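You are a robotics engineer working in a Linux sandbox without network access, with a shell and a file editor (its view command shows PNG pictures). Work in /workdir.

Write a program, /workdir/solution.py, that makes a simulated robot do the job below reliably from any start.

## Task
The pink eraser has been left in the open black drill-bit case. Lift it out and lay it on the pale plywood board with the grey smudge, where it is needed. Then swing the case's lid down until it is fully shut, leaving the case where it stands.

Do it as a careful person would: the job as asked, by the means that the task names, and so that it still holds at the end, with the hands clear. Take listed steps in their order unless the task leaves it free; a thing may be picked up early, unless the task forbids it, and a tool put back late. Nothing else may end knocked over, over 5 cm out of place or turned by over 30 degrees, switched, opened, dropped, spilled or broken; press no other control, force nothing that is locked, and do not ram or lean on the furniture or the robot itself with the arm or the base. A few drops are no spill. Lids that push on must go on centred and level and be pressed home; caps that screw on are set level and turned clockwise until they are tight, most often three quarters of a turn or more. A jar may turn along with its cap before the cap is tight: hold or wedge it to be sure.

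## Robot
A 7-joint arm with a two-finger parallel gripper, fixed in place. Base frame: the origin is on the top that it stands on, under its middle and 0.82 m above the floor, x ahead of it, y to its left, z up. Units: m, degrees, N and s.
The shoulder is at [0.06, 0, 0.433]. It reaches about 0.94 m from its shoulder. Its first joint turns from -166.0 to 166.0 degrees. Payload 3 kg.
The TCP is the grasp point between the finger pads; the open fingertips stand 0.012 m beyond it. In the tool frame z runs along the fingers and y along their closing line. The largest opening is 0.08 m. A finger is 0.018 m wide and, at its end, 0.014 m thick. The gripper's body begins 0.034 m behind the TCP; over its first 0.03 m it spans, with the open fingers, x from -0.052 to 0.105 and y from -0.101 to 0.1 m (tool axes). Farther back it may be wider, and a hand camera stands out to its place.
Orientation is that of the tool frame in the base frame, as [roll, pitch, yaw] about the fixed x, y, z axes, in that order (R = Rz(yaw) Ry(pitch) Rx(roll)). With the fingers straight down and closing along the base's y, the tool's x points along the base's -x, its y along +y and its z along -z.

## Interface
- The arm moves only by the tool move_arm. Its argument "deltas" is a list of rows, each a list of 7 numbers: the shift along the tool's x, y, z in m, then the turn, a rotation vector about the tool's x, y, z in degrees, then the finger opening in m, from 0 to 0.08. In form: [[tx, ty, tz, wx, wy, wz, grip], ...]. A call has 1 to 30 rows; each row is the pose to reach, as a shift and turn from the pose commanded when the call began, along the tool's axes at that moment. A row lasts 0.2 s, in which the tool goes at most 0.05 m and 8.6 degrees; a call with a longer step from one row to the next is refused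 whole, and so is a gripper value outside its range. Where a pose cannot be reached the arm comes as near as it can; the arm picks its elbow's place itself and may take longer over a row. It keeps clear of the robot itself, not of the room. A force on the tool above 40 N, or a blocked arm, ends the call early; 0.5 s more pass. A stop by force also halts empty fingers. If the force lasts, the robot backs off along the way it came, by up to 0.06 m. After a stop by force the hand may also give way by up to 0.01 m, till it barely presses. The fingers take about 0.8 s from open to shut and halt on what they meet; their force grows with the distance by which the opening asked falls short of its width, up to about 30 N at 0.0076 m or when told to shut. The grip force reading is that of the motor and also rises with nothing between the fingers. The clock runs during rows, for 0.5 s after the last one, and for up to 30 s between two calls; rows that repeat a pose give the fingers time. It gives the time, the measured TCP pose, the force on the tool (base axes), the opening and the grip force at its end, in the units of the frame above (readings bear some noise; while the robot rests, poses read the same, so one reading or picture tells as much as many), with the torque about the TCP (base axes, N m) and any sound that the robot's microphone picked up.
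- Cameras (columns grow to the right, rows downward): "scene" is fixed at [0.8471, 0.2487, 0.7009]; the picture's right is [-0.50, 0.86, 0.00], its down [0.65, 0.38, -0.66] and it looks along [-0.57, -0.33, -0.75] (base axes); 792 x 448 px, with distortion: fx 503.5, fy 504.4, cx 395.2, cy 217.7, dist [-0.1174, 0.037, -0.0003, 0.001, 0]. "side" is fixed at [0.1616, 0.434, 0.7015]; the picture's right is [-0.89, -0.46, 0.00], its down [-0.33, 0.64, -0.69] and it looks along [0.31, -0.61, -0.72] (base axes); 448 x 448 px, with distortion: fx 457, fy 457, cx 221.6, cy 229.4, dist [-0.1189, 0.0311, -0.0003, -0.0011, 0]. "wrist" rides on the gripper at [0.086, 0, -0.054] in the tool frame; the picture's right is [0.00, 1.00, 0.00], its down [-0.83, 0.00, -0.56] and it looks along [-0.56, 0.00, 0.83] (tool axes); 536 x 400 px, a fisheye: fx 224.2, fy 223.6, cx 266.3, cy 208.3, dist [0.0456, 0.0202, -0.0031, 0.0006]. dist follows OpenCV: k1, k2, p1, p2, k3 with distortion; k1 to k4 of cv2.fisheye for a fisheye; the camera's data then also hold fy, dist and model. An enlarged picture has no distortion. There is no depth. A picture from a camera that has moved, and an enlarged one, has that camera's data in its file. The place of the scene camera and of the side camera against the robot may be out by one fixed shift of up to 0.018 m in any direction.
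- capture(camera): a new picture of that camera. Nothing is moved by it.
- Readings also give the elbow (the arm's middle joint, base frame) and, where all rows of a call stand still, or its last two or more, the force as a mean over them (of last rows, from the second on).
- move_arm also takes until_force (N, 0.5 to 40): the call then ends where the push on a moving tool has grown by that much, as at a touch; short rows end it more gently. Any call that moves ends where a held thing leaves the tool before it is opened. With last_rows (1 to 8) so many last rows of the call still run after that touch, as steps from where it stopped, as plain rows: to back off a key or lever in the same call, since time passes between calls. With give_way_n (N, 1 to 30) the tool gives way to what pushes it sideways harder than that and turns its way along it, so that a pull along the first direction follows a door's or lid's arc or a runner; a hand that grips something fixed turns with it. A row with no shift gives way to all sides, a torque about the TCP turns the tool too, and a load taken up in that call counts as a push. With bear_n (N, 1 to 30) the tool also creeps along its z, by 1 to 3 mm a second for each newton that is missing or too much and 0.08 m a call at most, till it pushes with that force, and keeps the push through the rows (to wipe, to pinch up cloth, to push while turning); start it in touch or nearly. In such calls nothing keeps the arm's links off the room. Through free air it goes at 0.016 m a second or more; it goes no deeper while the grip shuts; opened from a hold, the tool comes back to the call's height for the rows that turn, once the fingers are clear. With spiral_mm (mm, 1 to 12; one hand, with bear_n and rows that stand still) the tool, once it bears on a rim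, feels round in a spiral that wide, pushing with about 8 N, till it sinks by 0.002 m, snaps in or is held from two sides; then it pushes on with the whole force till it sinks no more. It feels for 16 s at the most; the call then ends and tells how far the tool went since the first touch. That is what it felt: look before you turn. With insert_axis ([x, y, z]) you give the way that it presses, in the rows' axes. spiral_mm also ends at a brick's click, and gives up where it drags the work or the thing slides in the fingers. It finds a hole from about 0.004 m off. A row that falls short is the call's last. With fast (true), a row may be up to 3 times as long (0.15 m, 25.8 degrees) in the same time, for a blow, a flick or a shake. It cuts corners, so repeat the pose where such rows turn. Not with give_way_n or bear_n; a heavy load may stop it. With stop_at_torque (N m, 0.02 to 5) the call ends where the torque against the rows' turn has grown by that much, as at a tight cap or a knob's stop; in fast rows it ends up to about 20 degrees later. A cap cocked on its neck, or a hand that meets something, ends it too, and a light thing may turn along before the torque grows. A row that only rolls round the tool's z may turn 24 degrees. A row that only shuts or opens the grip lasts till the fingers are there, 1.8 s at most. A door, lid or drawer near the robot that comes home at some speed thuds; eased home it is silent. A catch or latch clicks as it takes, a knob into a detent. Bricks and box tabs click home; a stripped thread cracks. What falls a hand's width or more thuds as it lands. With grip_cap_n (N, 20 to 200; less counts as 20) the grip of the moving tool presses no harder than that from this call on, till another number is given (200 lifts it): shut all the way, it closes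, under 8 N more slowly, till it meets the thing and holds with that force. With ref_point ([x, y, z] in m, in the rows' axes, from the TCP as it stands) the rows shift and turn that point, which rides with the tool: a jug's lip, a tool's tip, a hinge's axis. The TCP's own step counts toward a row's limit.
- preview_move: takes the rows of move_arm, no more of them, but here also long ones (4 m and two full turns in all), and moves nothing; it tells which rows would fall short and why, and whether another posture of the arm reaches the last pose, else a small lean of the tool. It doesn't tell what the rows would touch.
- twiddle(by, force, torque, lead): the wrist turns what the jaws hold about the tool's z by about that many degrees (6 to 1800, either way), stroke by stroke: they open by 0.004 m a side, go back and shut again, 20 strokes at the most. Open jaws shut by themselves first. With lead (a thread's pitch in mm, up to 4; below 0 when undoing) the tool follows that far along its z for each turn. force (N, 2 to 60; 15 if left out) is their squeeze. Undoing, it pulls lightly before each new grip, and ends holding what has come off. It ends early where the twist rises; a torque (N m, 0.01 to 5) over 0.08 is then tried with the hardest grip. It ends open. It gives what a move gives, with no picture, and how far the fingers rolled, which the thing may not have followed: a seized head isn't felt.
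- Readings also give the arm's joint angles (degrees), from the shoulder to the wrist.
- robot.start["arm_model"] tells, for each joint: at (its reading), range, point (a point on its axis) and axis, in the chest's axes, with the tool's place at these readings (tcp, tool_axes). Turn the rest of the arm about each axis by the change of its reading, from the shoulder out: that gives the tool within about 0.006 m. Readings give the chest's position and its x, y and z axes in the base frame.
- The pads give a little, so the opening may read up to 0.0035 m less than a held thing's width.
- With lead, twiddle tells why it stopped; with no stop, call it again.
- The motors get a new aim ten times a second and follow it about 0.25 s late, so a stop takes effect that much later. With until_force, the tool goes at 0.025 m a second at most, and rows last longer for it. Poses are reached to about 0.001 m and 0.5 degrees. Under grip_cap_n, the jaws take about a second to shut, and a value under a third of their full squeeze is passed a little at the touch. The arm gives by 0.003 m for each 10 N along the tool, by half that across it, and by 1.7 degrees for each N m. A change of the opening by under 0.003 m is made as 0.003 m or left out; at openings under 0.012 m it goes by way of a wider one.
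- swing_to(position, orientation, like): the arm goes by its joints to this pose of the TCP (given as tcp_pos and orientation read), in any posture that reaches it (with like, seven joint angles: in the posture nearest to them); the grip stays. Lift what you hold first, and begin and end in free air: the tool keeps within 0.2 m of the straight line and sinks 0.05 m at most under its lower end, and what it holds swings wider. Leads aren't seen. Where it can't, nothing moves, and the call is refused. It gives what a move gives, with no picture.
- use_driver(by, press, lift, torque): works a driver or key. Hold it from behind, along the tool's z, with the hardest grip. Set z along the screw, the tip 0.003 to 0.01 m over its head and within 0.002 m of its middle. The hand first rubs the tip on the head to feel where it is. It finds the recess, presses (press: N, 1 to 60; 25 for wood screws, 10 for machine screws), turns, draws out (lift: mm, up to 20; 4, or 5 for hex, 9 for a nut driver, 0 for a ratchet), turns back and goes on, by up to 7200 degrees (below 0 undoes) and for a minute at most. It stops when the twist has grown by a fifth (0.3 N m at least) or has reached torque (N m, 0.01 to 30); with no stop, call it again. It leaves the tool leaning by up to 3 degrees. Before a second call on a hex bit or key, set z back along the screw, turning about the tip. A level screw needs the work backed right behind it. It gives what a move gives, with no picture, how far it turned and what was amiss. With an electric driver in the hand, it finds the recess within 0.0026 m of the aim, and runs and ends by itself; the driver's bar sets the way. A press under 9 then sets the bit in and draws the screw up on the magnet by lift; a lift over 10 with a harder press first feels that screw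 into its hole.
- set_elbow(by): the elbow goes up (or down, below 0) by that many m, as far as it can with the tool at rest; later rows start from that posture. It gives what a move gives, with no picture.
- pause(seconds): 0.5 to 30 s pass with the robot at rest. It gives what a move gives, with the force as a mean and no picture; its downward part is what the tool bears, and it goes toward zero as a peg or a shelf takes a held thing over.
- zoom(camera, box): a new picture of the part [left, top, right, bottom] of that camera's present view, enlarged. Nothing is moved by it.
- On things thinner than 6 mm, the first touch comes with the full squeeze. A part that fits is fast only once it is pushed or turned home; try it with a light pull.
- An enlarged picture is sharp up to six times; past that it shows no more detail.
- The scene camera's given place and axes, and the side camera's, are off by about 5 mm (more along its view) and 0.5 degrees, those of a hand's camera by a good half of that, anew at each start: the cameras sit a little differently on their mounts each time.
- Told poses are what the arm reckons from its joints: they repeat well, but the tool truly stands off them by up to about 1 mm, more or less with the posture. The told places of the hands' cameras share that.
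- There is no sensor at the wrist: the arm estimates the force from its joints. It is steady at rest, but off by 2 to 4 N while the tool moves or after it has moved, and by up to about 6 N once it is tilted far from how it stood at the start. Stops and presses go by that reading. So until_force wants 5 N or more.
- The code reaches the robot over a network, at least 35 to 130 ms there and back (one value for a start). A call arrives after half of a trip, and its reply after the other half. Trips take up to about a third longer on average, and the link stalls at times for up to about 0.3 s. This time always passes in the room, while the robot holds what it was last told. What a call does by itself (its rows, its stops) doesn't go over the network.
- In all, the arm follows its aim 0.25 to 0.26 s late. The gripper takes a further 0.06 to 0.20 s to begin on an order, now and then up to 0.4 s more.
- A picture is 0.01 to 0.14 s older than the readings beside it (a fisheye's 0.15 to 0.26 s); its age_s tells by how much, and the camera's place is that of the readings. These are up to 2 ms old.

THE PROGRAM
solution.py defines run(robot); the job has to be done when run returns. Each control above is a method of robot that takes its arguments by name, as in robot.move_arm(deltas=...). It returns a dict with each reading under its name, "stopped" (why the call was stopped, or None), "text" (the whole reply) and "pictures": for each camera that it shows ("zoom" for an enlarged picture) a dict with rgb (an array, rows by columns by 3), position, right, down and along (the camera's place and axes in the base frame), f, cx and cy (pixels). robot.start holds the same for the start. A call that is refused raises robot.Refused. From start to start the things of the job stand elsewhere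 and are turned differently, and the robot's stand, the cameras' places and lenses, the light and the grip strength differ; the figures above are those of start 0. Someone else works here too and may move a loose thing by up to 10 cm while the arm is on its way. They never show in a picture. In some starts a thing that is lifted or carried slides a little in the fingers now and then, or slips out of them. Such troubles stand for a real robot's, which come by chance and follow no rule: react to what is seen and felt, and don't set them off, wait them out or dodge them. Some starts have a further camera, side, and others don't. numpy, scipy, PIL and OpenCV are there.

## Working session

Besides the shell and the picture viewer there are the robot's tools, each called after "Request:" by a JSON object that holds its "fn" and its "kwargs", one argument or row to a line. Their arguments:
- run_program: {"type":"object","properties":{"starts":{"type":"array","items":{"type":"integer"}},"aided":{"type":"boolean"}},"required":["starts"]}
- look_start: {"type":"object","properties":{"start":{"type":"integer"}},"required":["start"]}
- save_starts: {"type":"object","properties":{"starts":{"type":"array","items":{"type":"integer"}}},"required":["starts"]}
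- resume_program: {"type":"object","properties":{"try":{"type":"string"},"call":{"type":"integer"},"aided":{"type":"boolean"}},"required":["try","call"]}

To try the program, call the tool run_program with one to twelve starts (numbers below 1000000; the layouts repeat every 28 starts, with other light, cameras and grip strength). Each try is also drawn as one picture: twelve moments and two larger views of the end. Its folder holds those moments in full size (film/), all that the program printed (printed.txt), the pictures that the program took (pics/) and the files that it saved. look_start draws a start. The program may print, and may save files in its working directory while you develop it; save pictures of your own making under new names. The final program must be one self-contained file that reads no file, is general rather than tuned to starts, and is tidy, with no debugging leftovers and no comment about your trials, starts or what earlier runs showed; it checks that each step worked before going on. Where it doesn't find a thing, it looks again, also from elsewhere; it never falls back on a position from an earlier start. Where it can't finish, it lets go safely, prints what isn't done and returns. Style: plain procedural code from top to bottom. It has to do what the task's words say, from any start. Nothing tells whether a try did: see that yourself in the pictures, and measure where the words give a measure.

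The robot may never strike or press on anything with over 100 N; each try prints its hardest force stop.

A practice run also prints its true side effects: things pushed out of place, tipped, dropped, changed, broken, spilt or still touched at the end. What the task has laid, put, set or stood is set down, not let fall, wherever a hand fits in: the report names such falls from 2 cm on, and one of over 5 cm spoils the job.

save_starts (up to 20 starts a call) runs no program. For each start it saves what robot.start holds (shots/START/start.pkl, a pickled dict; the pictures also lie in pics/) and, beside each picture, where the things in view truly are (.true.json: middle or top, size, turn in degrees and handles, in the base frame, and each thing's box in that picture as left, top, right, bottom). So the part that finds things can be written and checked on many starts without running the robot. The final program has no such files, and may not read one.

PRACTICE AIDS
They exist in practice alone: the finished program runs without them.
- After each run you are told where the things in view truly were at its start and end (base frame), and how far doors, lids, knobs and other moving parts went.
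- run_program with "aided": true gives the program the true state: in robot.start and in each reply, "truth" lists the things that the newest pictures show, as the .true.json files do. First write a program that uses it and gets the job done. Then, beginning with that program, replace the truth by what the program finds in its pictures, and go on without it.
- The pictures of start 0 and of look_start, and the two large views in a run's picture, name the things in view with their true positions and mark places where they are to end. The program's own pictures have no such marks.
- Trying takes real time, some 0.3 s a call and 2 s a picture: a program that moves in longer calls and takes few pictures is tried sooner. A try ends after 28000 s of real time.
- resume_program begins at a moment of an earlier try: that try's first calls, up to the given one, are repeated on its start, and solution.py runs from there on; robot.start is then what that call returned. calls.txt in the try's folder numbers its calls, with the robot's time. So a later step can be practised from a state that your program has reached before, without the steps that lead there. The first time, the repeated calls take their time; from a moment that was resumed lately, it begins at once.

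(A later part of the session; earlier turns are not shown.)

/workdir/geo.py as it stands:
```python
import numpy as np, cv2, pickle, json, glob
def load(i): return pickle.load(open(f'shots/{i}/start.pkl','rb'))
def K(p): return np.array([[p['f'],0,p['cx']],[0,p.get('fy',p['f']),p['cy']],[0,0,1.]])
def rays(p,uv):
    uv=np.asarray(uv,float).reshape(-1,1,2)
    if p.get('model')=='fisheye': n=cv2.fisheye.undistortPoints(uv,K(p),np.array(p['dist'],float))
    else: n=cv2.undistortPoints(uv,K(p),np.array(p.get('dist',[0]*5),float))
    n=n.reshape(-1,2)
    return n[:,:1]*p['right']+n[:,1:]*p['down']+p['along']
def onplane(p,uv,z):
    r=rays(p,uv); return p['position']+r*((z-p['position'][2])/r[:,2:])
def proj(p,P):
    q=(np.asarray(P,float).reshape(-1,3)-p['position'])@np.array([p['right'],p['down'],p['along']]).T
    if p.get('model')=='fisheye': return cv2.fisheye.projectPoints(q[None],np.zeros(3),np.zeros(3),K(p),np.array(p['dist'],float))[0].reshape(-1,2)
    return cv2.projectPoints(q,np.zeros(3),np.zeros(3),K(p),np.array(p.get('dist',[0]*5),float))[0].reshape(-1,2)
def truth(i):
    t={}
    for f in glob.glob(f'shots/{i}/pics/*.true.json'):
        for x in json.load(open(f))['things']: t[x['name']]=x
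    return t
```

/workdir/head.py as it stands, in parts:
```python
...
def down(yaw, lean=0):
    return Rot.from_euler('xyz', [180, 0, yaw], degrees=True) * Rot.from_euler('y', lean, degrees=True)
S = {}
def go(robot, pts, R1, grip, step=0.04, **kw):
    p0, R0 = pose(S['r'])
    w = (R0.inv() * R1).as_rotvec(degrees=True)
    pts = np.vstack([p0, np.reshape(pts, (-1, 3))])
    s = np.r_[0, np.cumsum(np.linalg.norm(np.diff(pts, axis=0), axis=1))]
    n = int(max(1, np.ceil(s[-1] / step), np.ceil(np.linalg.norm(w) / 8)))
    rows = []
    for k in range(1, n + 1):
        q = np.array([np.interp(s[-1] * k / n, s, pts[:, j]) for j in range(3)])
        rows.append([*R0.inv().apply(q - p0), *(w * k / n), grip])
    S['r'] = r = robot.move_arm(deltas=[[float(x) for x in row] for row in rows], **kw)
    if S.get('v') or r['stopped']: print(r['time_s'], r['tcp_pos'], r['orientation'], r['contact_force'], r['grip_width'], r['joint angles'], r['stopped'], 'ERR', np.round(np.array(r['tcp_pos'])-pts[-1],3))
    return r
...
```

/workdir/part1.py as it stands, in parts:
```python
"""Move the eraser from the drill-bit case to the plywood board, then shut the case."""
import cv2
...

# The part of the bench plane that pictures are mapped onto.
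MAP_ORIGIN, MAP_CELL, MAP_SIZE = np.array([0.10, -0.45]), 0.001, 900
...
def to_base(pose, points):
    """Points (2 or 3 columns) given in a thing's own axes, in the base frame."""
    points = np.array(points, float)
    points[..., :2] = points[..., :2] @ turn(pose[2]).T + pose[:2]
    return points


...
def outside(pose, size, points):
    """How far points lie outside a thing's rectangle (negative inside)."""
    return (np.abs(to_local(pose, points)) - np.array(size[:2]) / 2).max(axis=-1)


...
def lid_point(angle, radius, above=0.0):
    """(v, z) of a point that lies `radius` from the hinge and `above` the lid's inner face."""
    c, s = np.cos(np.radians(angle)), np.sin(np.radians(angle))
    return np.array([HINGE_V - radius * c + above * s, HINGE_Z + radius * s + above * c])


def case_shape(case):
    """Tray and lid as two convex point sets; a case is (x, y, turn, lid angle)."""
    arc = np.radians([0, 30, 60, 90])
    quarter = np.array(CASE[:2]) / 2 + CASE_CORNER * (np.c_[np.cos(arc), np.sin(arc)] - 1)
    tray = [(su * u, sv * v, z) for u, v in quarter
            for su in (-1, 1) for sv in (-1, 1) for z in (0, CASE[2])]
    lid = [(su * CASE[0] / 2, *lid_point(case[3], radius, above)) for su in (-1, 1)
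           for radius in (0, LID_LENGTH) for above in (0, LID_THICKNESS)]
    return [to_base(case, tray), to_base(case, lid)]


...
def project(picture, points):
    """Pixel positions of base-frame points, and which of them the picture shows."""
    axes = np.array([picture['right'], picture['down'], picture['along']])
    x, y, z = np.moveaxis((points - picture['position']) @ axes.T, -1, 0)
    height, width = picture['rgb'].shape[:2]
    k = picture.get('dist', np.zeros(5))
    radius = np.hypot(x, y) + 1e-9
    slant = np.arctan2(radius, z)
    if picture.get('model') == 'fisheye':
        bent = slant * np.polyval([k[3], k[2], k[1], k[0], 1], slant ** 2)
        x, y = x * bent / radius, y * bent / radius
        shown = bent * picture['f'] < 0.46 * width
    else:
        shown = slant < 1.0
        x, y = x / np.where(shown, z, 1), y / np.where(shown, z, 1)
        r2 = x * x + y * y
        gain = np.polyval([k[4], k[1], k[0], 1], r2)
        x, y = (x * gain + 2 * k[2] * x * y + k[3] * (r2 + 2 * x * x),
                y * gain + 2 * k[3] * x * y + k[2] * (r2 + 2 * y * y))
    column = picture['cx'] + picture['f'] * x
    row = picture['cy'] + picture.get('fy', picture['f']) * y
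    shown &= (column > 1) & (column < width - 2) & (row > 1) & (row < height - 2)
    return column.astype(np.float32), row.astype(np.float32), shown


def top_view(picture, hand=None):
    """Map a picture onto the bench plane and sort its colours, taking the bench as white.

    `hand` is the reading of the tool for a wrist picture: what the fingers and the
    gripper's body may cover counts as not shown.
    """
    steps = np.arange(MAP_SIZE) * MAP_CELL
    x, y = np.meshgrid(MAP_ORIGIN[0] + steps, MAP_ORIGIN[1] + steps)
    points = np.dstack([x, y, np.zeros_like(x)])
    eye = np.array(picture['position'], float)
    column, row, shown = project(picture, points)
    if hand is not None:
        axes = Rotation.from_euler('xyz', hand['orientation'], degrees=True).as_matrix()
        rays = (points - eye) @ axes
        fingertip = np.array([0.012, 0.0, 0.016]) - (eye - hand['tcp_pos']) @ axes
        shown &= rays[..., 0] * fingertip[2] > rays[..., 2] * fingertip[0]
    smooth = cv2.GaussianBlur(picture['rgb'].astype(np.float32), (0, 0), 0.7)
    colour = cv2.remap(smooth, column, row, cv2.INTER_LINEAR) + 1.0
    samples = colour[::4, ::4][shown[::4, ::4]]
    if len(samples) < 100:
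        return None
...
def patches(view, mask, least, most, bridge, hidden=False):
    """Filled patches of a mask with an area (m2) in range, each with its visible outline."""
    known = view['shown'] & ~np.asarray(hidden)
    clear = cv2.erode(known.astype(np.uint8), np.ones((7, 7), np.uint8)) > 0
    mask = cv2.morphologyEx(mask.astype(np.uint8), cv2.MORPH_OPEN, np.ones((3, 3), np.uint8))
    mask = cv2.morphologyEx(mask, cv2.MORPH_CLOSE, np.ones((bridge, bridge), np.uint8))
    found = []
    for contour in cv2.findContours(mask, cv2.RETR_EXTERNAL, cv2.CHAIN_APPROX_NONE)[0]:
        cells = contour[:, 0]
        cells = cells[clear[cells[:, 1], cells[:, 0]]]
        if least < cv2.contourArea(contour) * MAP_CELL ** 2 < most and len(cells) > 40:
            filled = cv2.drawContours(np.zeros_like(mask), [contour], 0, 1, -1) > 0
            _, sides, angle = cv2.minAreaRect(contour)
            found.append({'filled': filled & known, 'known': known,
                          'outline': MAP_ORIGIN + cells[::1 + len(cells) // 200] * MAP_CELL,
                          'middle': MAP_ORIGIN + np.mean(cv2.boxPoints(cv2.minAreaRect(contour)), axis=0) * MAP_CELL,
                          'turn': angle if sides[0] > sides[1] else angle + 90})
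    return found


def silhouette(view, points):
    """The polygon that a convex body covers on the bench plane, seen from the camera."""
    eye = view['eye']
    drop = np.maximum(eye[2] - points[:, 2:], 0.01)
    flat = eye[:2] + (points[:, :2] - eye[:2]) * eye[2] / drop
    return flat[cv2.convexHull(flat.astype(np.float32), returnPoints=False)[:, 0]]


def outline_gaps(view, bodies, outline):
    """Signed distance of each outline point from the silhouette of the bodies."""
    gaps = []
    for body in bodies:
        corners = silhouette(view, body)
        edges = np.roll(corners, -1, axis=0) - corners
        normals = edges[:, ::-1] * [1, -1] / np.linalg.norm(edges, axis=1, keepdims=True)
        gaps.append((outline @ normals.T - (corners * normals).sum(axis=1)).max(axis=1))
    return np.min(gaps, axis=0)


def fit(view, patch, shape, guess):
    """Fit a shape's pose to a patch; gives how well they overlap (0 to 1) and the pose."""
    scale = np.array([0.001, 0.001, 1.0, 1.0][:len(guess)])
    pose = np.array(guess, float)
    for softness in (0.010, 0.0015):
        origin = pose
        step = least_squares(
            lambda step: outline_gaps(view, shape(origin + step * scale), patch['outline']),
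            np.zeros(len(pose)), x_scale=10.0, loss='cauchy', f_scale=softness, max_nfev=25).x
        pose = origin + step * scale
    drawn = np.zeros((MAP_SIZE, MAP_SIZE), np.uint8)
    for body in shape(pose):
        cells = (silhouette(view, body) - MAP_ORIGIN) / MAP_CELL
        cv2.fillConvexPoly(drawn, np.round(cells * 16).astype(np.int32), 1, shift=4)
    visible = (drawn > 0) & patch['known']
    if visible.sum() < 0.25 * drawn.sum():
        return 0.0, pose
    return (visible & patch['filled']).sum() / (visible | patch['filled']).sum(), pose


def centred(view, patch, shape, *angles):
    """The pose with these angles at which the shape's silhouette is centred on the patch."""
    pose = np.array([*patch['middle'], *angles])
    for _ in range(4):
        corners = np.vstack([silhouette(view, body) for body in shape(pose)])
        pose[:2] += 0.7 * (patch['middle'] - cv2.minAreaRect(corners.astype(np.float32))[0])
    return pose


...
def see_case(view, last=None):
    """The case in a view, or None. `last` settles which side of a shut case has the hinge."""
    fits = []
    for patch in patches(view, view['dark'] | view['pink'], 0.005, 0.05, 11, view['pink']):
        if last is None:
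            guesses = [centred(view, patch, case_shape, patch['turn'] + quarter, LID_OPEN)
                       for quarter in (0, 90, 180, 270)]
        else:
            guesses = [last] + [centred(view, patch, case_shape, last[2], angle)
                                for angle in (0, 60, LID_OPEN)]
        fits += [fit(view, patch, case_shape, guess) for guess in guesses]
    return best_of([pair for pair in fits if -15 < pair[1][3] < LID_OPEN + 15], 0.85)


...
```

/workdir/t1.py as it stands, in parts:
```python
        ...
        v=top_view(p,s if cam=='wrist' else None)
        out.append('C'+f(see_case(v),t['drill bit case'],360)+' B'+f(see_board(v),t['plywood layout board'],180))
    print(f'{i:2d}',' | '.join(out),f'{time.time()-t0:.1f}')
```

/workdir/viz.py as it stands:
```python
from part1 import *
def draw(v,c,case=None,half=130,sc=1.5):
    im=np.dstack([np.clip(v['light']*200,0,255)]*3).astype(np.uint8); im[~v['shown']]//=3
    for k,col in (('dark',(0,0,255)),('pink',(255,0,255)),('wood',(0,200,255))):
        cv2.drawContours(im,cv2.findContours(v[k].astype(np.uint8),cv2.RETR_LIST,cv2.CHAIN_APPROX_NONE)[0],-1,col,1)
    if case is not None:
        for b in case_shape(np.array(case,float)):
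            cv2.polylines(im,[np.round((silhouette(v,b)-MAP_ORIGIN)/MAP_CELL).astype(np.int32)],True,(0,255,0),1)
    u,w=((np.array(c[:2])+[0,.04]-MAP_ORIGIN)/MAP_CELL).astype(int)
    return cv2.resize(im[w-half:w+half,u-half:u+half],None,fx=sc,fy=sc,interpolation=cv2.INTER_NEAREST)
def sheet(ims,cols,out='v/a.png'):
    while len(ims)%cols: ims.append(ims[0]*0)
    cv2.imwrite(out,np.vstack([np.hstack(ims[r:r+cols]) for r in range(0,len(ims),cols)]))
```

```bash
cd /workdir; python3 - <<'E'
from viz import *
from geo import load,truth
np.set_printoptions(precision=3,suppress=True)
for i,cam in ((9,'scene'),(13,'scene'),(17,'scene'),(39,'scene'),(29,'wrist')):
    s=load(i);c=truth(i)['drill bit case']['centre'];v=top_view(s['pictures'][cam],s if cam=='wrist' else None)
    for p in patches(v, v['dark'] | v['pink'], 0.005, 0.05, 11, v['pink']):
        if np.linalg.norm(p['middle']-c[:2])<0.15:
            print(i,c,p['middle'],p['turn'],p['filled'].sum())
            for q in (0,90,180,270):
                g=centred(v,p,case_shape,p['turn']+q,120); print('  ',g,fit(v,p,case_shape,g))
            print('  true',fit(v,p,case_shape,[*c[:2],0,120]))
E
```

```text
9 [0.4, 0.05, 0.01] [0.421 0.131] 87.87889862060547 23789
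   [  0.435   0.076  87.879 120.   ] (np.float64(0.6084141042780749), array([  0.436,   0.083,  87.78 , 130.973]))
   [  0.412   0.119 177.879 120.   ] (np.float64(0.8044957983193277), array([  0.416,   0.176, 179.108, 215.963]))
   [  0.392   0.077 267.879 120.   ] (np.float64(0.620508362311641), array([  0.389,   0.084, 268.421, 121.223]))
   [  0.41    0.06  357.879 120.   ] (np.float64(0.9791941875825627), array([  0.412,   0.06 , 358.913, 135.836]))
  true (np.float64(0.9791941875825627), array([  0.412,   0.06 ,  -1.087, 135.836]))
13 [0.3, 0.0, 0.01] [0.225 0.051] 180.0 16647
   [  0.284   0.08  180.    120.   ] (np.float64(0.1838313413014608), array([  0.186,   0.093, 183.15 , 177.617]))
   [  0.237   0.062 270.    120.   ] (np.float64(0.6036141066744389), array([  0.295,   0.012, 345.04 ,  98.851]))
   [  0.284   0.037 360.    120.   ] (np.float64(0.6684653321729039), array([  0.292,   0.004, 359.457, 117.147]))
   [  0.3     0.062 450.    120.   ] (np.float64(0.39133413814480084), array([  0.287,   0.007, 449.957, 128.388]))
  true (np.float64(0.6684653321729039), array([  0.292,   0.004,  -0.543, 117.147]))
17 [0.45, 0.05, 0.01] [0.438 0.115] 90.0 24071
   [  0.465   0.053  90.    120.   ] (np.float64(0.6108779792218374), array([  0.466,   0.065,  90.36 , 119.658]))
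   [  0.445   0.102 180.    120.   ] (np.float64(0.8267533866357347), array([  0.443,   0.161, 179.874, 223.511]))
   [  0.421   0.053 270.    120.   ] (np.float64(0.59936843832021), array([  0.423,   0.065, 270.697, 125.081]))
   [  0.445   0.036 360.    120.   ] (np.float64(0.9525887720690339), array([  0.443,   0.041, 359.73 , 144.03 ]))
  true (np.float64(0.9525887720690339), array([  0.443,   0.041,  -0.27 , 144.03 ]))
39 [0.4, 0.05, 0.01] [0.404 0.118] 84.12260437011719 23753
   [  0.412   0.061  84.123 120.   ] (np.float64(0.6086377077172962), array([  0.416,   0.071,  84.53 , 135.225]))
   [  0.392   0.107 174.123 120.   ] (np.float64(0.7955856533734638), array([  0.402,   0.162, 176.769, 226.727]))
   [  0.369   0.066 264.123 120.   ] (np.float64(0.623216335902903), array([  0.37 ,   0.071, 266.955, 115.438]))
   [  0.386   0.047 354.123 120.   ] (np.float64(0.9718621821164889), array([  0.393,   0.046, 359.67 , 136.257]))
  true (np.float64(0.963922557553079), array([  0.392,   0.046,   0.745, 112.093]))
29 [0.4, 0.0, 0.01] [0.419 0.069] 87.1014175415039 24577
   [  0.428   0.013  87.101 120.   ] (np.float64(0.6089810712847362), array([  0.425,   0.023,  87.063, 131.767]))
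   [  0.4     0.059 177.101 120.   ] (np.float64(0.7623396655301186), array([  0.406,   0.112, 178.877, 203.635]))
   [  0.38    0.016 267.101 120.   ] (np.float64(0.6314289061584722), array([  0.379,   0.023, 268.811, 111.154]))
   [  0.397  -0.002 357.101 120.   ] (np.float64(0.9676728412201023), array([  0.402,  -0.002, 359.81 , 138.788]))
  true (np.float64(0.9676728412201023), array([  0.402,  -0.002,  -0.19 , 138.788]))
```

```bash
cd /workdir; cp solution.py aided_v1.py; cat > solution.py <<'E'
"""Move the eraser from the drill-bit case to the plywood board, then shut the case."""
import itertools

import cv2
import numpy as np
from scipy.optimize import least_squares
from scipy.spatial.transform import Rotation

# Sizes of the things (m). A thing's pose is (x, y, turn in degrees); its own u axis runs
# along its length, and the case's v axis points from its front to its hinge.
ERASER = (0.055, 0.024, 0.014)
BOARD = (0.200, 0.140, 0.012)
CASE = (0.115, 0.066, 0.019)
CASE_CORNER, CASE_WALL, CASE_FLOOR = 0.008, 0.003, 0.004
HINGE_V, HINGE_Z = 0.033, 0.020
LID_LENGTH, LID_THICKNESS, LID_OPEN = 0.069, 0.004, 120.0

# The hand (m). It always points straight down; its heading is the direction of its x axis.
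TIP, FINGER_WIDTH, FINGER_THICKNESS, WIDE_OPEN = 0.012, 0.018, 0.017, 0.08
BODY_START, BODY_MIDDLE, BODY_SIZE = 0.034, 0.0265, (0.157, 0.202)

# Heights of the TCP (m), and places to search from.
TRAVEL_Z, VIEW_Z, ABOVE_LID_Z, CARRY_Z = 0.21, 0.16, 0.11, 0.055
LOOKOUTS = [(0.45, 0.0, 0.30), (0.62, 0.10, 0.30), (0.40, 0.20, 0.28), (0.45, -0.20, 0.28)]

# The part of the bench plane that pictures are mapped onto.
MAP_ORIGIN, MAP_CELL, MAP_SIZE = np.array([0.10, -0.45]), 0.001, 900


# ---------------------------------------------------------------- geometry

def turn(degrees):
    c, s = np.cos(np.radians(degrees)), np.sin(np.radians(degrees))
    return np.array([[c, -s], [s, c]])


def to_base(pose, points):
    """Points (2 or 3 columns) given in a thing's own axes, in the base frame."""
    points = np.array(points, float)
    points[..., :2] = points[..., :2] @ turn(pose[2]).T + pose[:2]
    return points


def outside(pose, size, points):
    """How far points lie outside a thing's rectangle (negative inside)."""
    local = (np.asarray(points)[..., :2] - pose[:2]) @ turn(pose[2])
    return (np.abs(local) - np.array(size[:2]) / 2).max(axis=-1)


def apart(one, other):
    return np.linalg.norm(np.subtract(one[:2], other[:2]))


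def block(pose, size, foot):
    return to_base(pose, [(u * size[0] / 2, v * size[1] / 2, foot + z * size[2])
                          for u in (-1, 1) for v in (-1, 1) for z in (0, 1)])


def lid_point(angle, radius, above=0.0):
    """(v, z) of a point that lies `radius` from the hinge and `above` the lid's inner face."""
    c, s = np.cos(np.radians(angle)), np.sin(np.radians(angle))
    return np.array([HINGE_V - radius * c + above * s, HINGE_Z + radius * s + above * c])


def case_shape(case):
    """Tray and lid as two convex point sets; a case is (x, y, turn, lid angle)."""
    arc = np.radians([0, 30, 60, 90])
    quarter = np.array(CASE[:2]) / 2 + CASE_CORNER * (np.c_[np.cos(arc), np.sin(arc)] - 1)
    tray = [(su * u, sv * v, z) for u, v in quarter
            for su in (-1, 1) for sv in (-1, 1) for z in (0, CASE[2])]
    lid = [(su * CASE[0] / 2, *lid_point(case[3], radius, above)) for su in (-1, 1)
           for radius in (0, LID_LENGTH) for above in (0, LID_THICKNESS)]
    return [to_base(case, tray), to_base(case, lid)]


def board_shape(board):
    return [block(board, BOARD, 0.0)]


def lid_face(case):
    """A grid of points on the lid's inner face."""
    return to_base(case, [(u, *lid_point(case[3], radius))
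                          for u in np.linspace(-CASE[0] / 2, CASE[0] / 2, 13)
                          for radius in np.linspace(0, LID_LENGTH, 24)])


def level(points, case, board, margin=0.0):
    """Height of the bench, board, case floor or case wall at points; `margin` widens edges."""
    from_case = outside(case, CASE, points)
    return np.select([from_case < -CASE_WALL - margin, from_case < margin,
                      outside(board, BOARD, points) < margin], [CASE_FLOOR, CASE[2], BOARD[2]], 0.0)


# ---------------------------------------------------------------- seeing

def project(picture, points):
    """Pixel positions of base-frame points, and which of them the picture shows."""
    axes = np.array([picture['right'], picture['down'], picture['along']])
    x, y, z = np.moveaxis((points - picture['position']) @ axes.T, -1, 0)
    height, width = picture['rgb'].shape[:2]
    k = picture.get('dist', np.zeros(5))
    radius = np.hypot(x, y) + 1e-9
    slant = np.arctan2(radius, z)
    if picture.get('model') == 'fisheye':
        bent = slant * np.polyval([k[3], k[2], k[1], k[0], 1], slant ** 2)
        x, y = x * bent / radius, y * bent / radius
        shown = (slant < 1.5) & (bent * picture['f'] < 0.46 * width)
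    else:
        shown = slant < 1.0
        x, y = x / np.where(shown, z, 1), y / np.where(shown, z, 1)
        r2 = x * x + y * y
        gain = np.polyval([k[4], k[1], k[0], 1], r2)
        x, y = (x * gain + 2 * k[2] * x * y + k[3] * (r2 + 2 * x * x),
                y * gain + 2 * k[3] * x * y + k[2] * (r2 + 2 * y * y))
    column = picture['cx'] + picture['f'] * x
    row = picture['cy'] + picture.get('fy', picture['f']) * y
    shown &= (column > 1) & (column < width - 2) & (row > 1) & (row < height - 2)
    return column.astype(np.float32), row.astype(np.float32), shown


def top_view(picture, hand=None):
    """Map a picture onto the bench plane and sort its colours, taking the bench as white.

    `hand` is the tool's reading for a wrist picture: the part of the picture from the
    fingertips on counts as not shown.
    """
    steps = np.arange(MAP_SIZE) * MAP_CELL
    x, y = np.meshgrid(MAP_ORIGIN[0] + steps, MAP_ORIGIN[1] + steps)
    points = np.dstack([x, y, np.zeros_like(x)])
    eye = np.array(picture['position'], float)
    column, row, shown = project(picture, points)
    if hand is not None:
        axes = Rotation.from_euler('xyz', hand['orientation'], degrees=True).as_matrix()
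        rays = (points - eye) @ axes
        fingertip = [FINGER_WIDTH / 2 + 0.003, 0.0, TIP + 0.004] - (eye - hand['tcp_pos']) @ axes
        shown &= rays[..., 0] * fingertip[2] > rays[..., 2] * fingertip[0]
    smooth = cv2.GaussianBlur(picture['rgb'].astype(np.float32), (0, 0), 0.7)
    colour = cv2.remap(smooth, column, row, cv2.INTER_LINEAR) + 1.0
    samples = colour[shown][::16]
    if len(samples) > 100:
        low, high = np.percentile(samples[:, 2], [75, 95])
        colour /= np.median(samples[(samples[:, 2] >= low) & (samples[:, 2] <= high)], axis=0)
    light = colour.mean(axis=2)
    red = np.log(colour[..., 0] / colour[..., 1])
    yellow = np.log(colour[..., 1] / colour[..., 2])
    return {'eye': eye, 'shown': shown,
            'pink': shown & (red > 0.16) & (red - yellow > 0.12) & (light > 0.33),
            'dark': shown & (light < 0.48),
            'wood': shown & (red + yellow > 0.12) & (light > 0.48)}


def patches(view, mask, least, most, bridge, hidden=False):
    """Filled patches of a mask with an area (m2) in range, each with its visible outline."""
    known = view['shown'] & ~np.asarray(hidden)
    clear = cv2.erode(known.astype(np.uint8), np.ones((7, 7), np.uint8)) > 0
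    mask = cv2.morphologyEx(mask.astype(np.uint8), cv2.MORPH_OPEN, np.ones((3, 3), np.uint8))
    mask = cv2.morphologyEx(mask, cv2.MORPH_CLOSE, np.ones((bridge, bridge), np.uint8))
    found = []
    for contour in cv2.findContours(mask, cv2.RETR_EXTERNAL, cv2.CHAIN_APPROX_NONE)[0]:
        cells = contour[:, 0]
        cells = cells[clear[cells[:, 1], cells[:, 0]]]
        if least < cv2.contourArea(contour) * MAP_CELL ** 2 < most and len(cells) > 40:
            filled = cv2.drawContours(np.zeros_like(mask), [contour], 0, 1, -1) > 0
            middle, sides, angle = cv2.minAreaRect(contour)
            found.append({'filled': filled & known, 'known': known,
                          'outline': MAP_ORIGIN + cells[::1 + len(cells) // 200] * MAP_CELL,
                          'middle': MAP_ORIGIN + np.array(middle) * MAP_CELL,
                          'turn': angle if sides[0] > sides[1] else angle + 90})
    return found


def silhouette(view, points):
    """The polygon that a convex body covers on the bench plane, seen from the camera."""
    eye = view['eye']
    drop = np.maximum(eye[2] - points[:, 2:], 0.01)
    flat = eye[:2] + (points[:, :2] - eye[:2]) * eye[2] / drop
    return flat[cv2.convexHull(flat.astype(np.float32), returnPoints=False)[:, 0]]


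def outline_gaps(view, bodies, outline):
    """Signed distance of each outline point from the silhouette of the bodies."""
    gaps = []
    for body in bodies:
        corners = silhouette(view, body)
        edges = np.roll(corners, -1, axis=0) - corners
        normals = edges[:, ::-1] * [1, -1] / np.linalg.norm(edges, axis=1, keepdims=True)
        gaps.append((outline @ normals.T - (corners * normals).sum(axis=1)).max(axis=1))
    return np.min(gaps, axis=0)


def centred(view, patch, shape, *angles):
    """The pose with these angles at which the shape's silhouette is centred on the patch."""
    pose = np.array([*patch['middle'], *angles])
    for _ in range(4):
        corners = np.vstack([silhouette(view, body) for body in shape(pose)])
        pose[:2] += 0.7 * (patch['middle'] - cv2.minAreaRect(corners.astype(np.float32))[0])
    return pose


def fit(view, patch, shape, guess):
    """Fit a shape's pose to a patch; gives how well they overlap (0 to 1) and the pose."""
    count = len(guess)
    bounds = ([-np.inf, -np.inf, -np.inf, -2.0][:count],
              [np.inf, np.inf, np.inf, LID_OPEN + 2.0][:count])
    pose = np.array(guess, float)
    for softness in (0.010, 0.0015):
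        pose = least_squares(lambda p: 1000 * outline_gaps(view, shape(p), patch['outline']), pose,
                             bounds=bounds, x_scale=[0.001, 0.001, 1.0, 1.0][:count],
                             loss='cauchy', f_scale=1000 * softness, max_nfev=25).x
    drawn = np.zeros((MAP_SIZE, MAP_SIZE), np.uint8)
    for body in shape(pose):
        cells = (silhouette(view, body) - MAP_ORIGIN) / MAP_CELL
        cv2.fillConvexPoly(drawn, np.round(cells * 16).astype(np.int32), 1, shift=4)
    visible = (drawn > 0) & patch['known']
    if visible.sum() <= 0.25 * drawn.sum():
        return 0.0, pose
    return (visible & patch['filled']).sum() / (visible | patch['filled']).sum(), pose


def best_of(fits, least):
    score, pose = max(fits, key=lambda pair: pair[0], default=(0.0, None))
    return pose if score >= least else None


def see_case(view, last=None):
    """The case in a view, or None. `last` settles which side of a shut case has the hinge."""
    fits = []
    for patch in patches(view, view['dark'] | view['pink'], 0.005, 0.05, 11, view['pink']):
        if last is None:
            guesses = [centred(view, patch, case_shape, patch['turn'] + quarter, LID_OPEN)
                       for quarter in (0, 90, 180, 270)]
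        else:
            guesses = [last] + [centred(view, patch, case_shape, last[2], angle)
                                for angle in (0, 60, LID_OPEN)]
        fits += [fit(view, patch, case_shape, guess) for guess in guesses]
    return best_of(fits, 0.82)


def see_board(view, last=None):
    fits = []
    for patch in patches(view, view['wood'], 0.007, 0.04, 5):
        guesses = [centred(view, patch, board_shape, patch['turn'] + quarter) for quarter in (0, 90)]
        if last is not None:
            guesses.append(last)
        fits += [fit(view, patch, board_shape, guess) for guess in guesses]
    return best_of(fits, 0.85)


def see_eraser(view, case, board):
    """The eraser in a view, lying on its face or its side on whatever is under it, or None."""
    fits = []
    for patch in patches(view, view['pink'], 0.0004, 0.004, 3):
        for size in (ERASER, (ERASER[0], ERASER[2], ERASER[1])):
            foot = CASE_FLOOR

            def shape(pose):
                return [block(pose, size, foot)]

            _, rough = fit(view, patch, shape, centred(view, patch, shape, patch['turn']))
            foot = level(to_base(rough, [(-0.015, 0), (0, 0), (0.015, 0)]), case, board).mean()
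            fits.append(fit(view, patch, shape, rough))
    return best_of(fits, 0.65)


# ---------------------------------------------------------------- moving and looking

def position(arm):
    return np.array(arm['now']['tcp_pos'], float)


def reachable_heading(heading):
    """The same direction, counted within the one turn that the wrist joint spans."""
    return (heading + 315.0) % 360.0 - 315.0


def present_heading(arm):
    return reachable_heading(arm['now']['orientation'][2])


def move(arm, points, heading=None, grip=None, step=0.04, **options):
    """Go through the points with the fingers pointing down. True if it got there unstopped."""
    if grip is not None:
        arm['grip'] = grip
    first_heading = present_heading(arm)
    if heading is not None:
        arm['heading'] = reachable_heading(heading)
    swing = arm['heading'] - first_heading
    line = np.vstack([position(arm), points])
    length = np.r_[0, np.cumsum(np.linalg.norm(np.diff(line, axis=0), axis=1))]
    count = int(max(1, np.ceil(length[-1] / step), np.ceil(abs(swing) / 7.0)))
    shares = np.arange(1, count + 1) / count
    for begin in range(0, count, 24):
        inverse = Rotation.from_euler('xyz', arm['now']['orientation'], degrees=True).inv()
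        rows = []
        for share in shares[begin:begin + 24]:
            point = [np.interp(share * length[-1], length, column) for column in line.T]
            aim = Rotation.from_euler('xyz', [180, 0, first_heading + share * swing], degrees=True)
            rows.append([*inverse.apply(point - position(arm)).tolist(),
                         *(inverse * aim).as_rotvec(degrees=True).tolist(), arm['grip']])
        arm['now'] = arm['robot'].move_arm(deltas=rows, **options)
        if arm['now']['stopped']:
            return False
    return np.linalg.norm(position(arm) - line[-1]) < 0.006


def set_grip(arm, opening):
    arm['grip'] = float(opening)
    arm['now'] = arm['robot'].move_arm(deltas=[[0.0] * 6 + [arm['grip']]])


def rise(arm, height):
    here = position(arm)
    return here[2] > height - 0.005 or move(arm, [(*here[:2], height)])


def travel(arm, point, heading=None, grip=None):
    """Go up, across and down to a point at or above the viewing height."""
    rise(arm, VIEW_Z)
    over = max(point[2], min(position(arm)[2], TRAVEL_Z))
    return move(arm, [(*point[:2], over), point], heading, grip)


def touch_down(arm, lowest, force):
    """Sink straight down till the hand meets something. True if it did."""
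    move(arm, [(*position(arm)[:2], lowest)], step=0.003, until_force=force)
    return bool(arm['now']['stopped'])


def holding(arm):
    return arm['grip'] == 0.0 and arm['now']['grip_width'] > 0.008


def look(arm, camera='wrist'):
    picture = arm['robot'].capture(camera=camera)['pictures'][camera]
    return top_view(picture, arm['now'] if camera == 'wrist' else None)


def search(arm, see, *known):
    """Look for a thing with every camera, from here and then from other places."""
    for spot in [None, (*position(arm)[:2], TRAVEL_Z)] + LOOKOUTS:
        if spot is not None:
            travel(arm, spot)
        for camera in arm['cameras']:
            pose = see(look(arm, camera), *known)
            if pose is not None:
                return pose
    return None


def inspect_case(arm, case):
    """Measure the case from above its front. Gives the case and that view, or two Nones."""
    for _ in range(4):
        if case is None:
            break
        travel(arm, to_base(case, (0, 0.02, VIEW_Z)), case[2] - 90, WIDE_OPEN)
        view = look(arm)
        seen = see_case(view, case)
        if seen is not None and apart(seen, case) < 0.03:
            return seen, view
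        case = seen if seen is not None else search(arm, see_case, case)
    return None, None


# ---------------------------------------------------------------- the eraser

def plan_grasp(eraser, case, board):
    """The grasp that gets the fingers lowest with the hand clear of the lid, or None."""
    lid = lid_face(case)
    top = level(to_base(eraser, [(-0.015, 0), (0.015, 0)]), case, board).mean() + ERASER[2]
    best = None
    for quarter, shift, slack in itertools.product((0, 90, 180, 270), np.arange(-6, 7) * 0.003,
                                                   (0.022, 0.012)):
        lengthwise = quarter % 180 == 90
        heading = reachable_heading(eraser[2] + quarter)
        if not -270 < heading < -20 or (lengthwise and abs(shift) > 0.007):
            continue
        width = ERASER[0] if lengthwise else ERASER[1]
        hand = np.array([*(eraser[:2] + turn(heading) @ [shift, 0]), heading])
        fingers = to_base(hand, [(x, side * y) for side in (-1, 1)
                                 for x in np.linspace(-FINGER_WIDTH / 2, FINGER_WIDTH / 2, 5)
                                 for y in np.linspace(width / 2 + 0.003,
                                                      (width + slack) / 2 + FINGER_THICKNESS, 8)])
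        tips = level(fingers, case, board, 0.003).max() + 0.003
        body = np.array([*to_base(hand, (BODY_MIDDLE, 0)), heading])
        high_lid = lid[lid[:, 2] > tips + TIP + BODY_START - 0.002]
        finger_gap = np.linalg.norm(fingers[:, None] - lid[None, :, :2], axis=2).min()
        if tips > top - 0.005 or finger_gap < 0.006 or (outside(body, BODY_SIZE, high_lid) < 0.004).any():
            continue
        cost = (tips + 0.2 * abs(shift) - 0.2 * slack + 0.004 * lengthwise
                + 1e-5 * abs(heading - reachable_heading(case[2] - 90)))
        if best is None or cost < best['cost']:
            best = {'cost': cost, 'spot': hand[:2], 'heading': heading, 'height': tips + TIP,
                    'width': width, 'opening': width + slack}
    return best


def pick_up(arm, eraser, case, board):
    """Grip the eraser and lift it to the carrying height. True if it is in the hand then."""
    grasp = plan_grasp(eraser, case, board)
    if grasp is None:
        print('There is no room for the fingers beside the eraser.')
        return False
    travel(arm, (*grasp['spot'], VIEW_Z), grasp['heading'], grasp['opening'])
    for height in (ABOVE_LID_Z, grasp['height'] + 0.045):
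        if not move(arm, [(*grasp['spot'], height)]):
            return False
        seen = see_eraser(look(arm), case, board)
        if seen is None or apart(seen, eraser) > 0.008:
            print('The eraser is not where it was; looking again.')
            return False
    move(arm, [(*grasp['spot'], grasp['height'])], step=0.005, until_force=7)
    if position(arm)[2] > grasp['height'] + 0.005:
        print('The fingers met something on the way down; looking again.')
        return False
    set_grip(arm, 0.0)
    if not holding(arm) or arm['now']['grip_width'] > grasp['width'] + 0.006:
        print('The fingers missed the eraser; looking again.')
        set_grip(arm, grasp['opening'])
        return False
    move(arm, [(*grasp['spot'], CARRY_Z)], step=0.01)
    return holding(arm)


def carry(arm, target, case):
    """Carry the eraser low to a spot, leaving the case by its front, away from the lid."""
    way = [position(arm)[:2], np.array(target[:2])]
    if outside(case, CASE, way[0]) < 0:
        along = (way[0] - case[:2]) @ turn(case[2])[:, 0]
        way.insert(1, to_base(case, (along, -(CASE[1] + ERASER[0]) / 2 - 0.005)))
    track = np.vstack([np.linspace(a, b, 20) for a, b in zip(way, way[1:])])[20 * (len(way) - 2):]
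    lid_gap = np.linalg.norm(track[:, None] - lid_face(case)[None, :, :2], axis=2).min()
    height = CARRY_Z if lid_gap > 0.04 and position(arm)[2] < ABOVE_LID_Z else ABOVE_LID_Z + 0.01
    rise(arm, height)
    height = max(height, position(arm)[2])
    return move(arm, [(*spot, height) for spot in way[1:]], step=0.025) and holding(arm)


def lay_down(arm, case, board):
    """Set the held eraser on the middle of the board. Gives whether it did, and the board."""
    for _ in range(4):
        if not carry(arm, board, case):
            return False, board
        seen = search(arm, see_board, board)
        if seen is None:
            return False, board
        board = seen
        if apart(board, position(arm)) < 0.012:
            break
    else:
        return False, board
    if position(arm)[2] > CARRY_Z + 0.01:
        move(arm, [(*position(arm)[:2], CARRY_Z)], step=0.02)
    for force in (6, 9):
        if not holding(arm):
            return False, board
        touch_down(arm, BOARD[2] + TIP - 0.003, force)
        if position(arm)[2] < BOARD[2] + TIP + 0.007:
            break
    if not holding(arm):
        return False, board
    set_grip(arm, min(WIDE_OPEN, arm['now']['grip_width'] + 0.025))
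    return True, board


def let_go(arm):
    """Set down anything still held, right below the hand, and lift the hand clear."""
    if holding(arm):
        touch_down(arm, TIP, 7)
        set_grip(arm, min(WIDE_OPEN, arm['now']['grip_width'] + 0.025))
    rise(arm, VIEW_Z)


def lies_on_board(eraser, board):
    return outside(board, BOARD, block(eraser, ERASER, 0.0)).max() < -0.01


def move_eraser(arm, case, board):
    """Bring the eraser onto the board, picking it up again if it slips. Gives done, case, board."""
    for _ in range(8):
        seen, view = inspect_case(arm, case)
        if seen is None:
            print('The case cannot be found.')
            break
        case = seen
        seen = see_board(view, board)
        board = seen if seen is not None else search(arm, see_board, board)
        if board is None:
            print('The board cannot be found.')
            break
        eraser = see_eraser(view, case, board)
        if eraser is None or outside(case, CASE, eraser) > 0:
            eraser = eraser if eraser is not None else search(arm, see_eraser, case, board)
            if eraser is None:
                print('The eraser cannot be found.')
                break
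            travel(arm, (*eraser[:2], VIEW_Z))
            eraser = see_eraser(look(arm), case, board)
        if eraser is None or not pick_up(arm, eraser, case, board):
            let_go(arm)
            continue
        laid, board = lay_down(arm, case, board)
        let_go(arm)
        if not laid:
            print('The eraser did not get to the board in the hand; picking it up again.')
            continue
        done, board = check_eraser(arm, case, board)
        if done:
            return True, case, board
    return False, case, board


def check_eraser(arm, case, board):
    """Whether the eraser is seen lying on the board, and the board as now seen."""
    view = look(arm)
    seen, eraser = see_board(view, board), see_eraser(view, case, board)
    if seen is None or eraser is None:
        seen = search(arm, see_board, board)
        if seen is None:
            return False, board
        travel(arm, (*seen[:2], VIEW_Z))
        eraser = search(arm, see_eraser, case, seen)
    return eraser is not None and lies_on_board(eraser, seen), seen


# ---------------------------------------------------------------- the lid

def lid_stroke(case):
    """TCP points that take the fingertips from behind the open lid round to nearly shut.

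    The case is light and its hinge stiff. Up to the upright the fingers therefore climb more
    steeply than the lid's edge, so that their friction turns the lid instead of shoving the
    case; from there on their front edge follows the lid's back.
    """
    edge = [(HINGE_V + v, HINGE_Z + z) for v, z in
            [(0.055, 0.030), (0.045, 0.033), (0.030, 0.048), (0.018, 0.056)]]
    edge += [lid_point(angle, np.interp(angle, [45, 90], [0.057, 0.061]), LID_THICKNESS)
             for angle in np.linspace(90, 12, 14)]
    return to_base(case, [(0, v + FINGER_WIDTH / 2, z + TIP) for v, z in edge])


def push_lid(arm, case):
    """Swing the lid down and press it home. True if it was heard or felt to get there."""
    if not move(arm, [(*lid_stroke(case)[0, :2], ABOVE_LID_Z + 0.005)], case[2] - 90, 0.025):
        return False
    seen = see_case(look(arm), case)
    if seen is None or apart(seen, case) > 0.008:
        print('The case is not where it was; looking again.')
        return False
    stroke = lid_stroke(case)
    if not move(arm, stroke[:1], step=0.005, until_force=8) or not move(arm, stroke[1:], step=0.007):
        return False
    home = HINGE_Z + LID_THICKNESS + TIP
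    for force in (7, 18):
        touched = touch_down(arm, home - 0.008, force)
        if 'click' in arm['now']['text'] or (touched and abs(position(arm)[2] - home) < 0.0015):
            return True
    return False


def shut_lid(arm, case):
    """Shut the lid and see that it stays shut. Gives whether it does, and the case."""
    pressed = False
    for tries_left in range(4, -1, -1):
        seen, _ = inspect_case(arm, case)
        if seen is None:
            print('The case cannot be found.')
            break
        case = seen
        if pressed and case[3] < 10:
            return True, case
        if tries_left:
            pressed = push_lid(arm, case)
    return False, case


# ---------------------------------------------------------------- the job

def do_job(arm):
    """Gives what is left undone, or None."""
    case = search(arm, see_case)
    board = search(arm, see_board)
    if case is None or board is None:
        return 'the case or the board was not found; the eraser is not moved and the lid not shut'
    done, case, board = move_eraser(arm, case, board)
    if not done:
        return 'the eraser is not on the board, and the lid is not shut'
    done, case = shut_lid(arm, case)
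    if not done:
        return 'the lid is not fully shut'
    done, board = check_eraser(arm, case, board)
    if not done and not move_eraser(arm, case, board)[0]:
        return 'the eraser is no longer on the board'
    return None


def run(robot):
    cameras = [name for name in ('wrist', 'scene', 'side') if name in robot.start['pictures']]
    arm = {'robot': robot, 'now': robot.start, 'grip': WIDE_OPEN, 'cameras': cameras}
    arm['heading'] = present_heading(arm)
    try:
        undone = do_job(arm)
    except robot.Refused as refusal:
        undone = f'the job was cut short by a refused call ({refusal})'
    let_go(arm)
    print(f'Not done: {undone}.' if undone else 'The eraser lies on the board and the case is shut.')
E
cat > t1.py <<'E'
import time,sys,pickle,glob
from geo import load,truth
import solution as S
from solution import *
SC=[]; ob=S.best_of
def bo(fits,least):
    SC.append(max([f[0] for f in fits],default=0)); return ob(fits,least)
S.best_of=bo
def f(p,t,sym):
    if p is None: return f'-none- {SC[-1]:.2f}'
    return f'{1000*(p[0]-t["centre"][0]):.0f} {1000*(p[1]-t["centre"][1]):.0f} {(p[2]-t["yaw"]+sym/2)%sym-sym/2:.0f} '+(f'a{p[3]:.0f} ' if len(p)>3 else '')+f'{SC[-1]:.2f}'
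def tp(t): return np.array([*t['centre'][:2],t['yaw']])
def line(v,t,last):
    C,B,E=t['drill bit case'],t['plywood layout board'],t['pink eraser']
    c=np.r_[tp(C),120]
    return 'C '+f(see_case(v,c+[.004,.004,2,0] if last else None),C,360)+' B '+f(see_board(v,tp(B)+.004 if last else None),B,180)+' E '+f(see_eraser(v,c,tp(B)),E,180)
if __name__=='__main__':
  if sys.argv[1]=='logs':
    for fn in sys.argv[2:]:
        t={}
        for l in pickle.load(open(fn,'rb')):
            t.update({x['name']:x for x in l['truth']})
            if l['tag'] in('nearly','pressed'): continue
            v=top_view(l['pic'],dict(tcp_pos=l['tcp'],orientation=l['ori']) if l['pic']['model']=='fisheye' else None)
            print(fn[5:16],l['tag'],line(v,t,True))
  else:
    for i in map(int,sys.argv[1:]):
        s=load(i);t=truth(i);t0=time.time()
        print(i,' | '.join(line(top_view(p,s if cam=='wrist' else None),t,False) for cam,p in s['pictures'].items()),f'{time.time()-t0:.1f}s')
E
python3 t1.py logs runs/006_*/log.pkl > v/o1.txt & python3 t1.py 0 5 9 12 13 17 21 22 26 39 > v/o2.txt; wait; cat v/o1.txt v/o2.txt
```

```text
006_start13 view C -2 1 0 a113 0.95 B -4 -2 -1 0.94 E -0 -2 0 0.88
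006_start13 hover C 4 1 1 a-2 0.91 B 34 -20 -83 0.98 E -1 8 -0 0.94
006_start13 lifted C 0 1 0 a-2 0.92 B -none- 0.00 E -none- 0.00
006_start13 over C -none- 0.00 B -2 1 0 0.92 E -none- 0.00
006_start13 laid C 2 -0 -2 a115 0.85 B -0 -1 0 0.97 E -0 -4 -0 0.85
006_start13 lid C -1 -0 0 a115 0.95 B -2 -3 -0 0.96 E -5 1 0 0.76
006_start13 end C -1 -2 0 a-2 0.94 B -2 -1 -0 0.96 E -5 -4 0 0.75
006_start13 end C -4 1 1 a-2 0.93 B -6 3 0 0.93 E -2 2 1 0.79
006_start15 view C 0 -8 -0 a122 0.99 B 3 -9 0 0.97 E 0 -9 -1 0.92
006_start15 hover C 2 -6 -0 a-2 0.95 B 16 -5 1 0.99 E 0 2 -1 0.96
006_start15 lifted C -1 -7 -2 a-2 0.94 B -none- 0.00 E -none- 0.53
006_start15 over C -none- 0.00 B -1 -8 -1 0.94 E -none- 0.53
006_start15 laid C -2 -7 -1 a120 0.97 B -0 -9 -0 0.98 E -1 -10 0 0.87
006_start15 lid C 1 -8 0 a122 0.99 B 3 -9 -0 0.96 E -1 -11 -2 0.79
006_start15 end C -1 -10 0 a-2 0.98 B 1 -9 -0 0.96 E -3 -8 -0 0.77
006_start15 end C 7 -3 0 a-2 0.95 B 7 -2 0 1.00 E 8 -1 -0 0.84
006_start17 view C -1 -0 -0 a122 0.99 B 3 -3 1 0.97 E -1 1 -0 0.93
006_start17 hover C 2 1 0 a-2 0.96 B 14 2 2 0.99 E 0 9 -0 0.96
006_start17 lifted C -2 -1 -0 a-2 0.94 B -none- 0.00 E -none- 0.00
006_start17 over C -none- 0.00 B 2 -2 -0 0.91 E -none- 0.00
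006_start17 laid C -6 -1 -1 a121 0.98 B -1 -3 -0 0.98 E -1 -4 0 0.88
006_start17 lid C -1 -1 -1 a122 0.99 B 1 -3 0 0.97 E -1 -5 -1 0.78
006_start17 end C -2 -3 -0 a-2 0.98 B -1 -4 -0 0.97 E -3 -6 -1 0.77
006_start17 end C -2 -17 0 a-2 0.88 B -11 -18 -1 0.88 E -12 -20 3 0.75
006_start4/ view C 4 -0 -0 a114 0.95 B -2 -4 -0 0.93 E 1 2 -0 0.87
006_start4/ hover C 7 -0 1 a-2 0.90 B 44 -27 -89 1.00 E 3 7 0 0.94
006_start4/ lifted C -0 -2 -1 a34 0.95 B -none- 0.00 E -none- 0.54
006_start4/ over C -none- 0.00 B 1 -1 -0 0.92 E -none- 0.00
006_start4/ laid C 1 -2 -2 a118 0.96 B 254 -148 21 0.97 E 0 -6 -2 0.82
006_start4/ lid C -1 -1 1 a115 0.95 B -4 -4 -0 0.93 E -6 -0 -0 0.74
006_start4/ end C 1 -3 0 a-2 0.94 B -5 -5 -0 0.92 E -5 -6 -0 0.73
006_start4/ end C 5 -0 -2 a-2 0.93 B 3 -1 -0 0.97 E 4 -3 5 0.78
0 C -11 -2 -0 a119 0.97 B -9 -2 0 0.98 E -12 -4 -5 0.80 | C -2 4 0 a122 0.99 B 0 3 0 0.98 E -2 2 1 0.82 | C -2 7 -1 a118 0.95 B -2 5 -0 0.97 E -2 5 -3 0.78 4.8s
5 C 2 -1 -0 a118 0.94 B -0 -2 -0 0.96 E -1 -3 -12 0.68 | C -9 6 -1 a118 0.88 B -10 3 3 0.92 E -6 5 1 0.78 | C -7 4 -0 a115 0.97 B -6 8 0 0.97 E -7 2 1 0.81 3.7s
9 C 11 8 -0 a122 0.97 B 11 6 -0 0.94 E 12 22 -2 0.75 | C -4 0 -0 a115 0.99 B -4 -4 0 0.96 E -4 -2 1 0.83 | C 12 6 0 a118 0.94 B 9 5 0 0.98 E 9 2 -8 0.71 3.9s
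12 C 8 4 -1 a117 0.97 B 9 4 0 0.97 E 7 3 11 0.66 | C -none- 0.80 B -none- 0.00 E -none- 0.37 | C 1 8 1 a113 0.97 B 0 6 -0 0.98 E 1 5 2 0.76 3.5s
13 C -none- 0.67 B -6 3 0 0.93 E -none- 0.59 | C -4 -1 0 a76 0.97 B -5 -5 -0 0.93 E -2 7 1 0.85 | C -5 8 1 a110 0.95 B -7 5 0 0.93 E -6 6 3 0.73 5.1s
17 C -8 -18 0 a122 0.91 B -11 -19 -1 0.88 E -6 2 1 0.72 | C -2 2 -0 a118 0.98 B -1 0 -0 0.99 E -2 -1 -0 0.95 | C 1 -8 -3 a117 0.93 B 2 -8 -0 0.91 E -none- 0.56 7.0s
21 C -7 6 -1 a117 0.95 B -7 4 -1 0.95 E -9 5 1 0.67 | C -none- 0.80 B -none- 0.00 E 1 -4 1 0.71 | C -2 3 -0 a112 0.96 B -4 -0 0 0.95 E -3 -0 0 0.82 4.9s
22 C 0 2 -1 a116 0.96 B 3 -2 -0 0.98 E 1 -2 3 0.82 | C -none- 0.56 B 1 5 0 0.98 E -none- 0.00 | C 10 5 0 a117 0.92 B 5 4 0 0.97 E 8 1 -2 0.84 4.4s
26 C 14 8 -1 a117 0.93 B 11 7 -0 0.92 E -none- 0.60 | C -none- 0.68 B 3 -0 0 1.00 E -none- 0.00 | C 5 8 -1 a109 0.94 B 6 6 -0 0.96 E 6 5 -1 0.79 6.1s
39 C -8 -4 1 a112 0.96 B -10 -5 0 0.94 E -8 -7 -2 0.75 | C 3 1 0 a116 0.99 B 0 0 0 0.96 E 4 -1 -1 0.86 | C -6 -4 -3 a116 0.95 B -4 -7 -0 0.94 E -10 -3 15 0.67 5.0s
```

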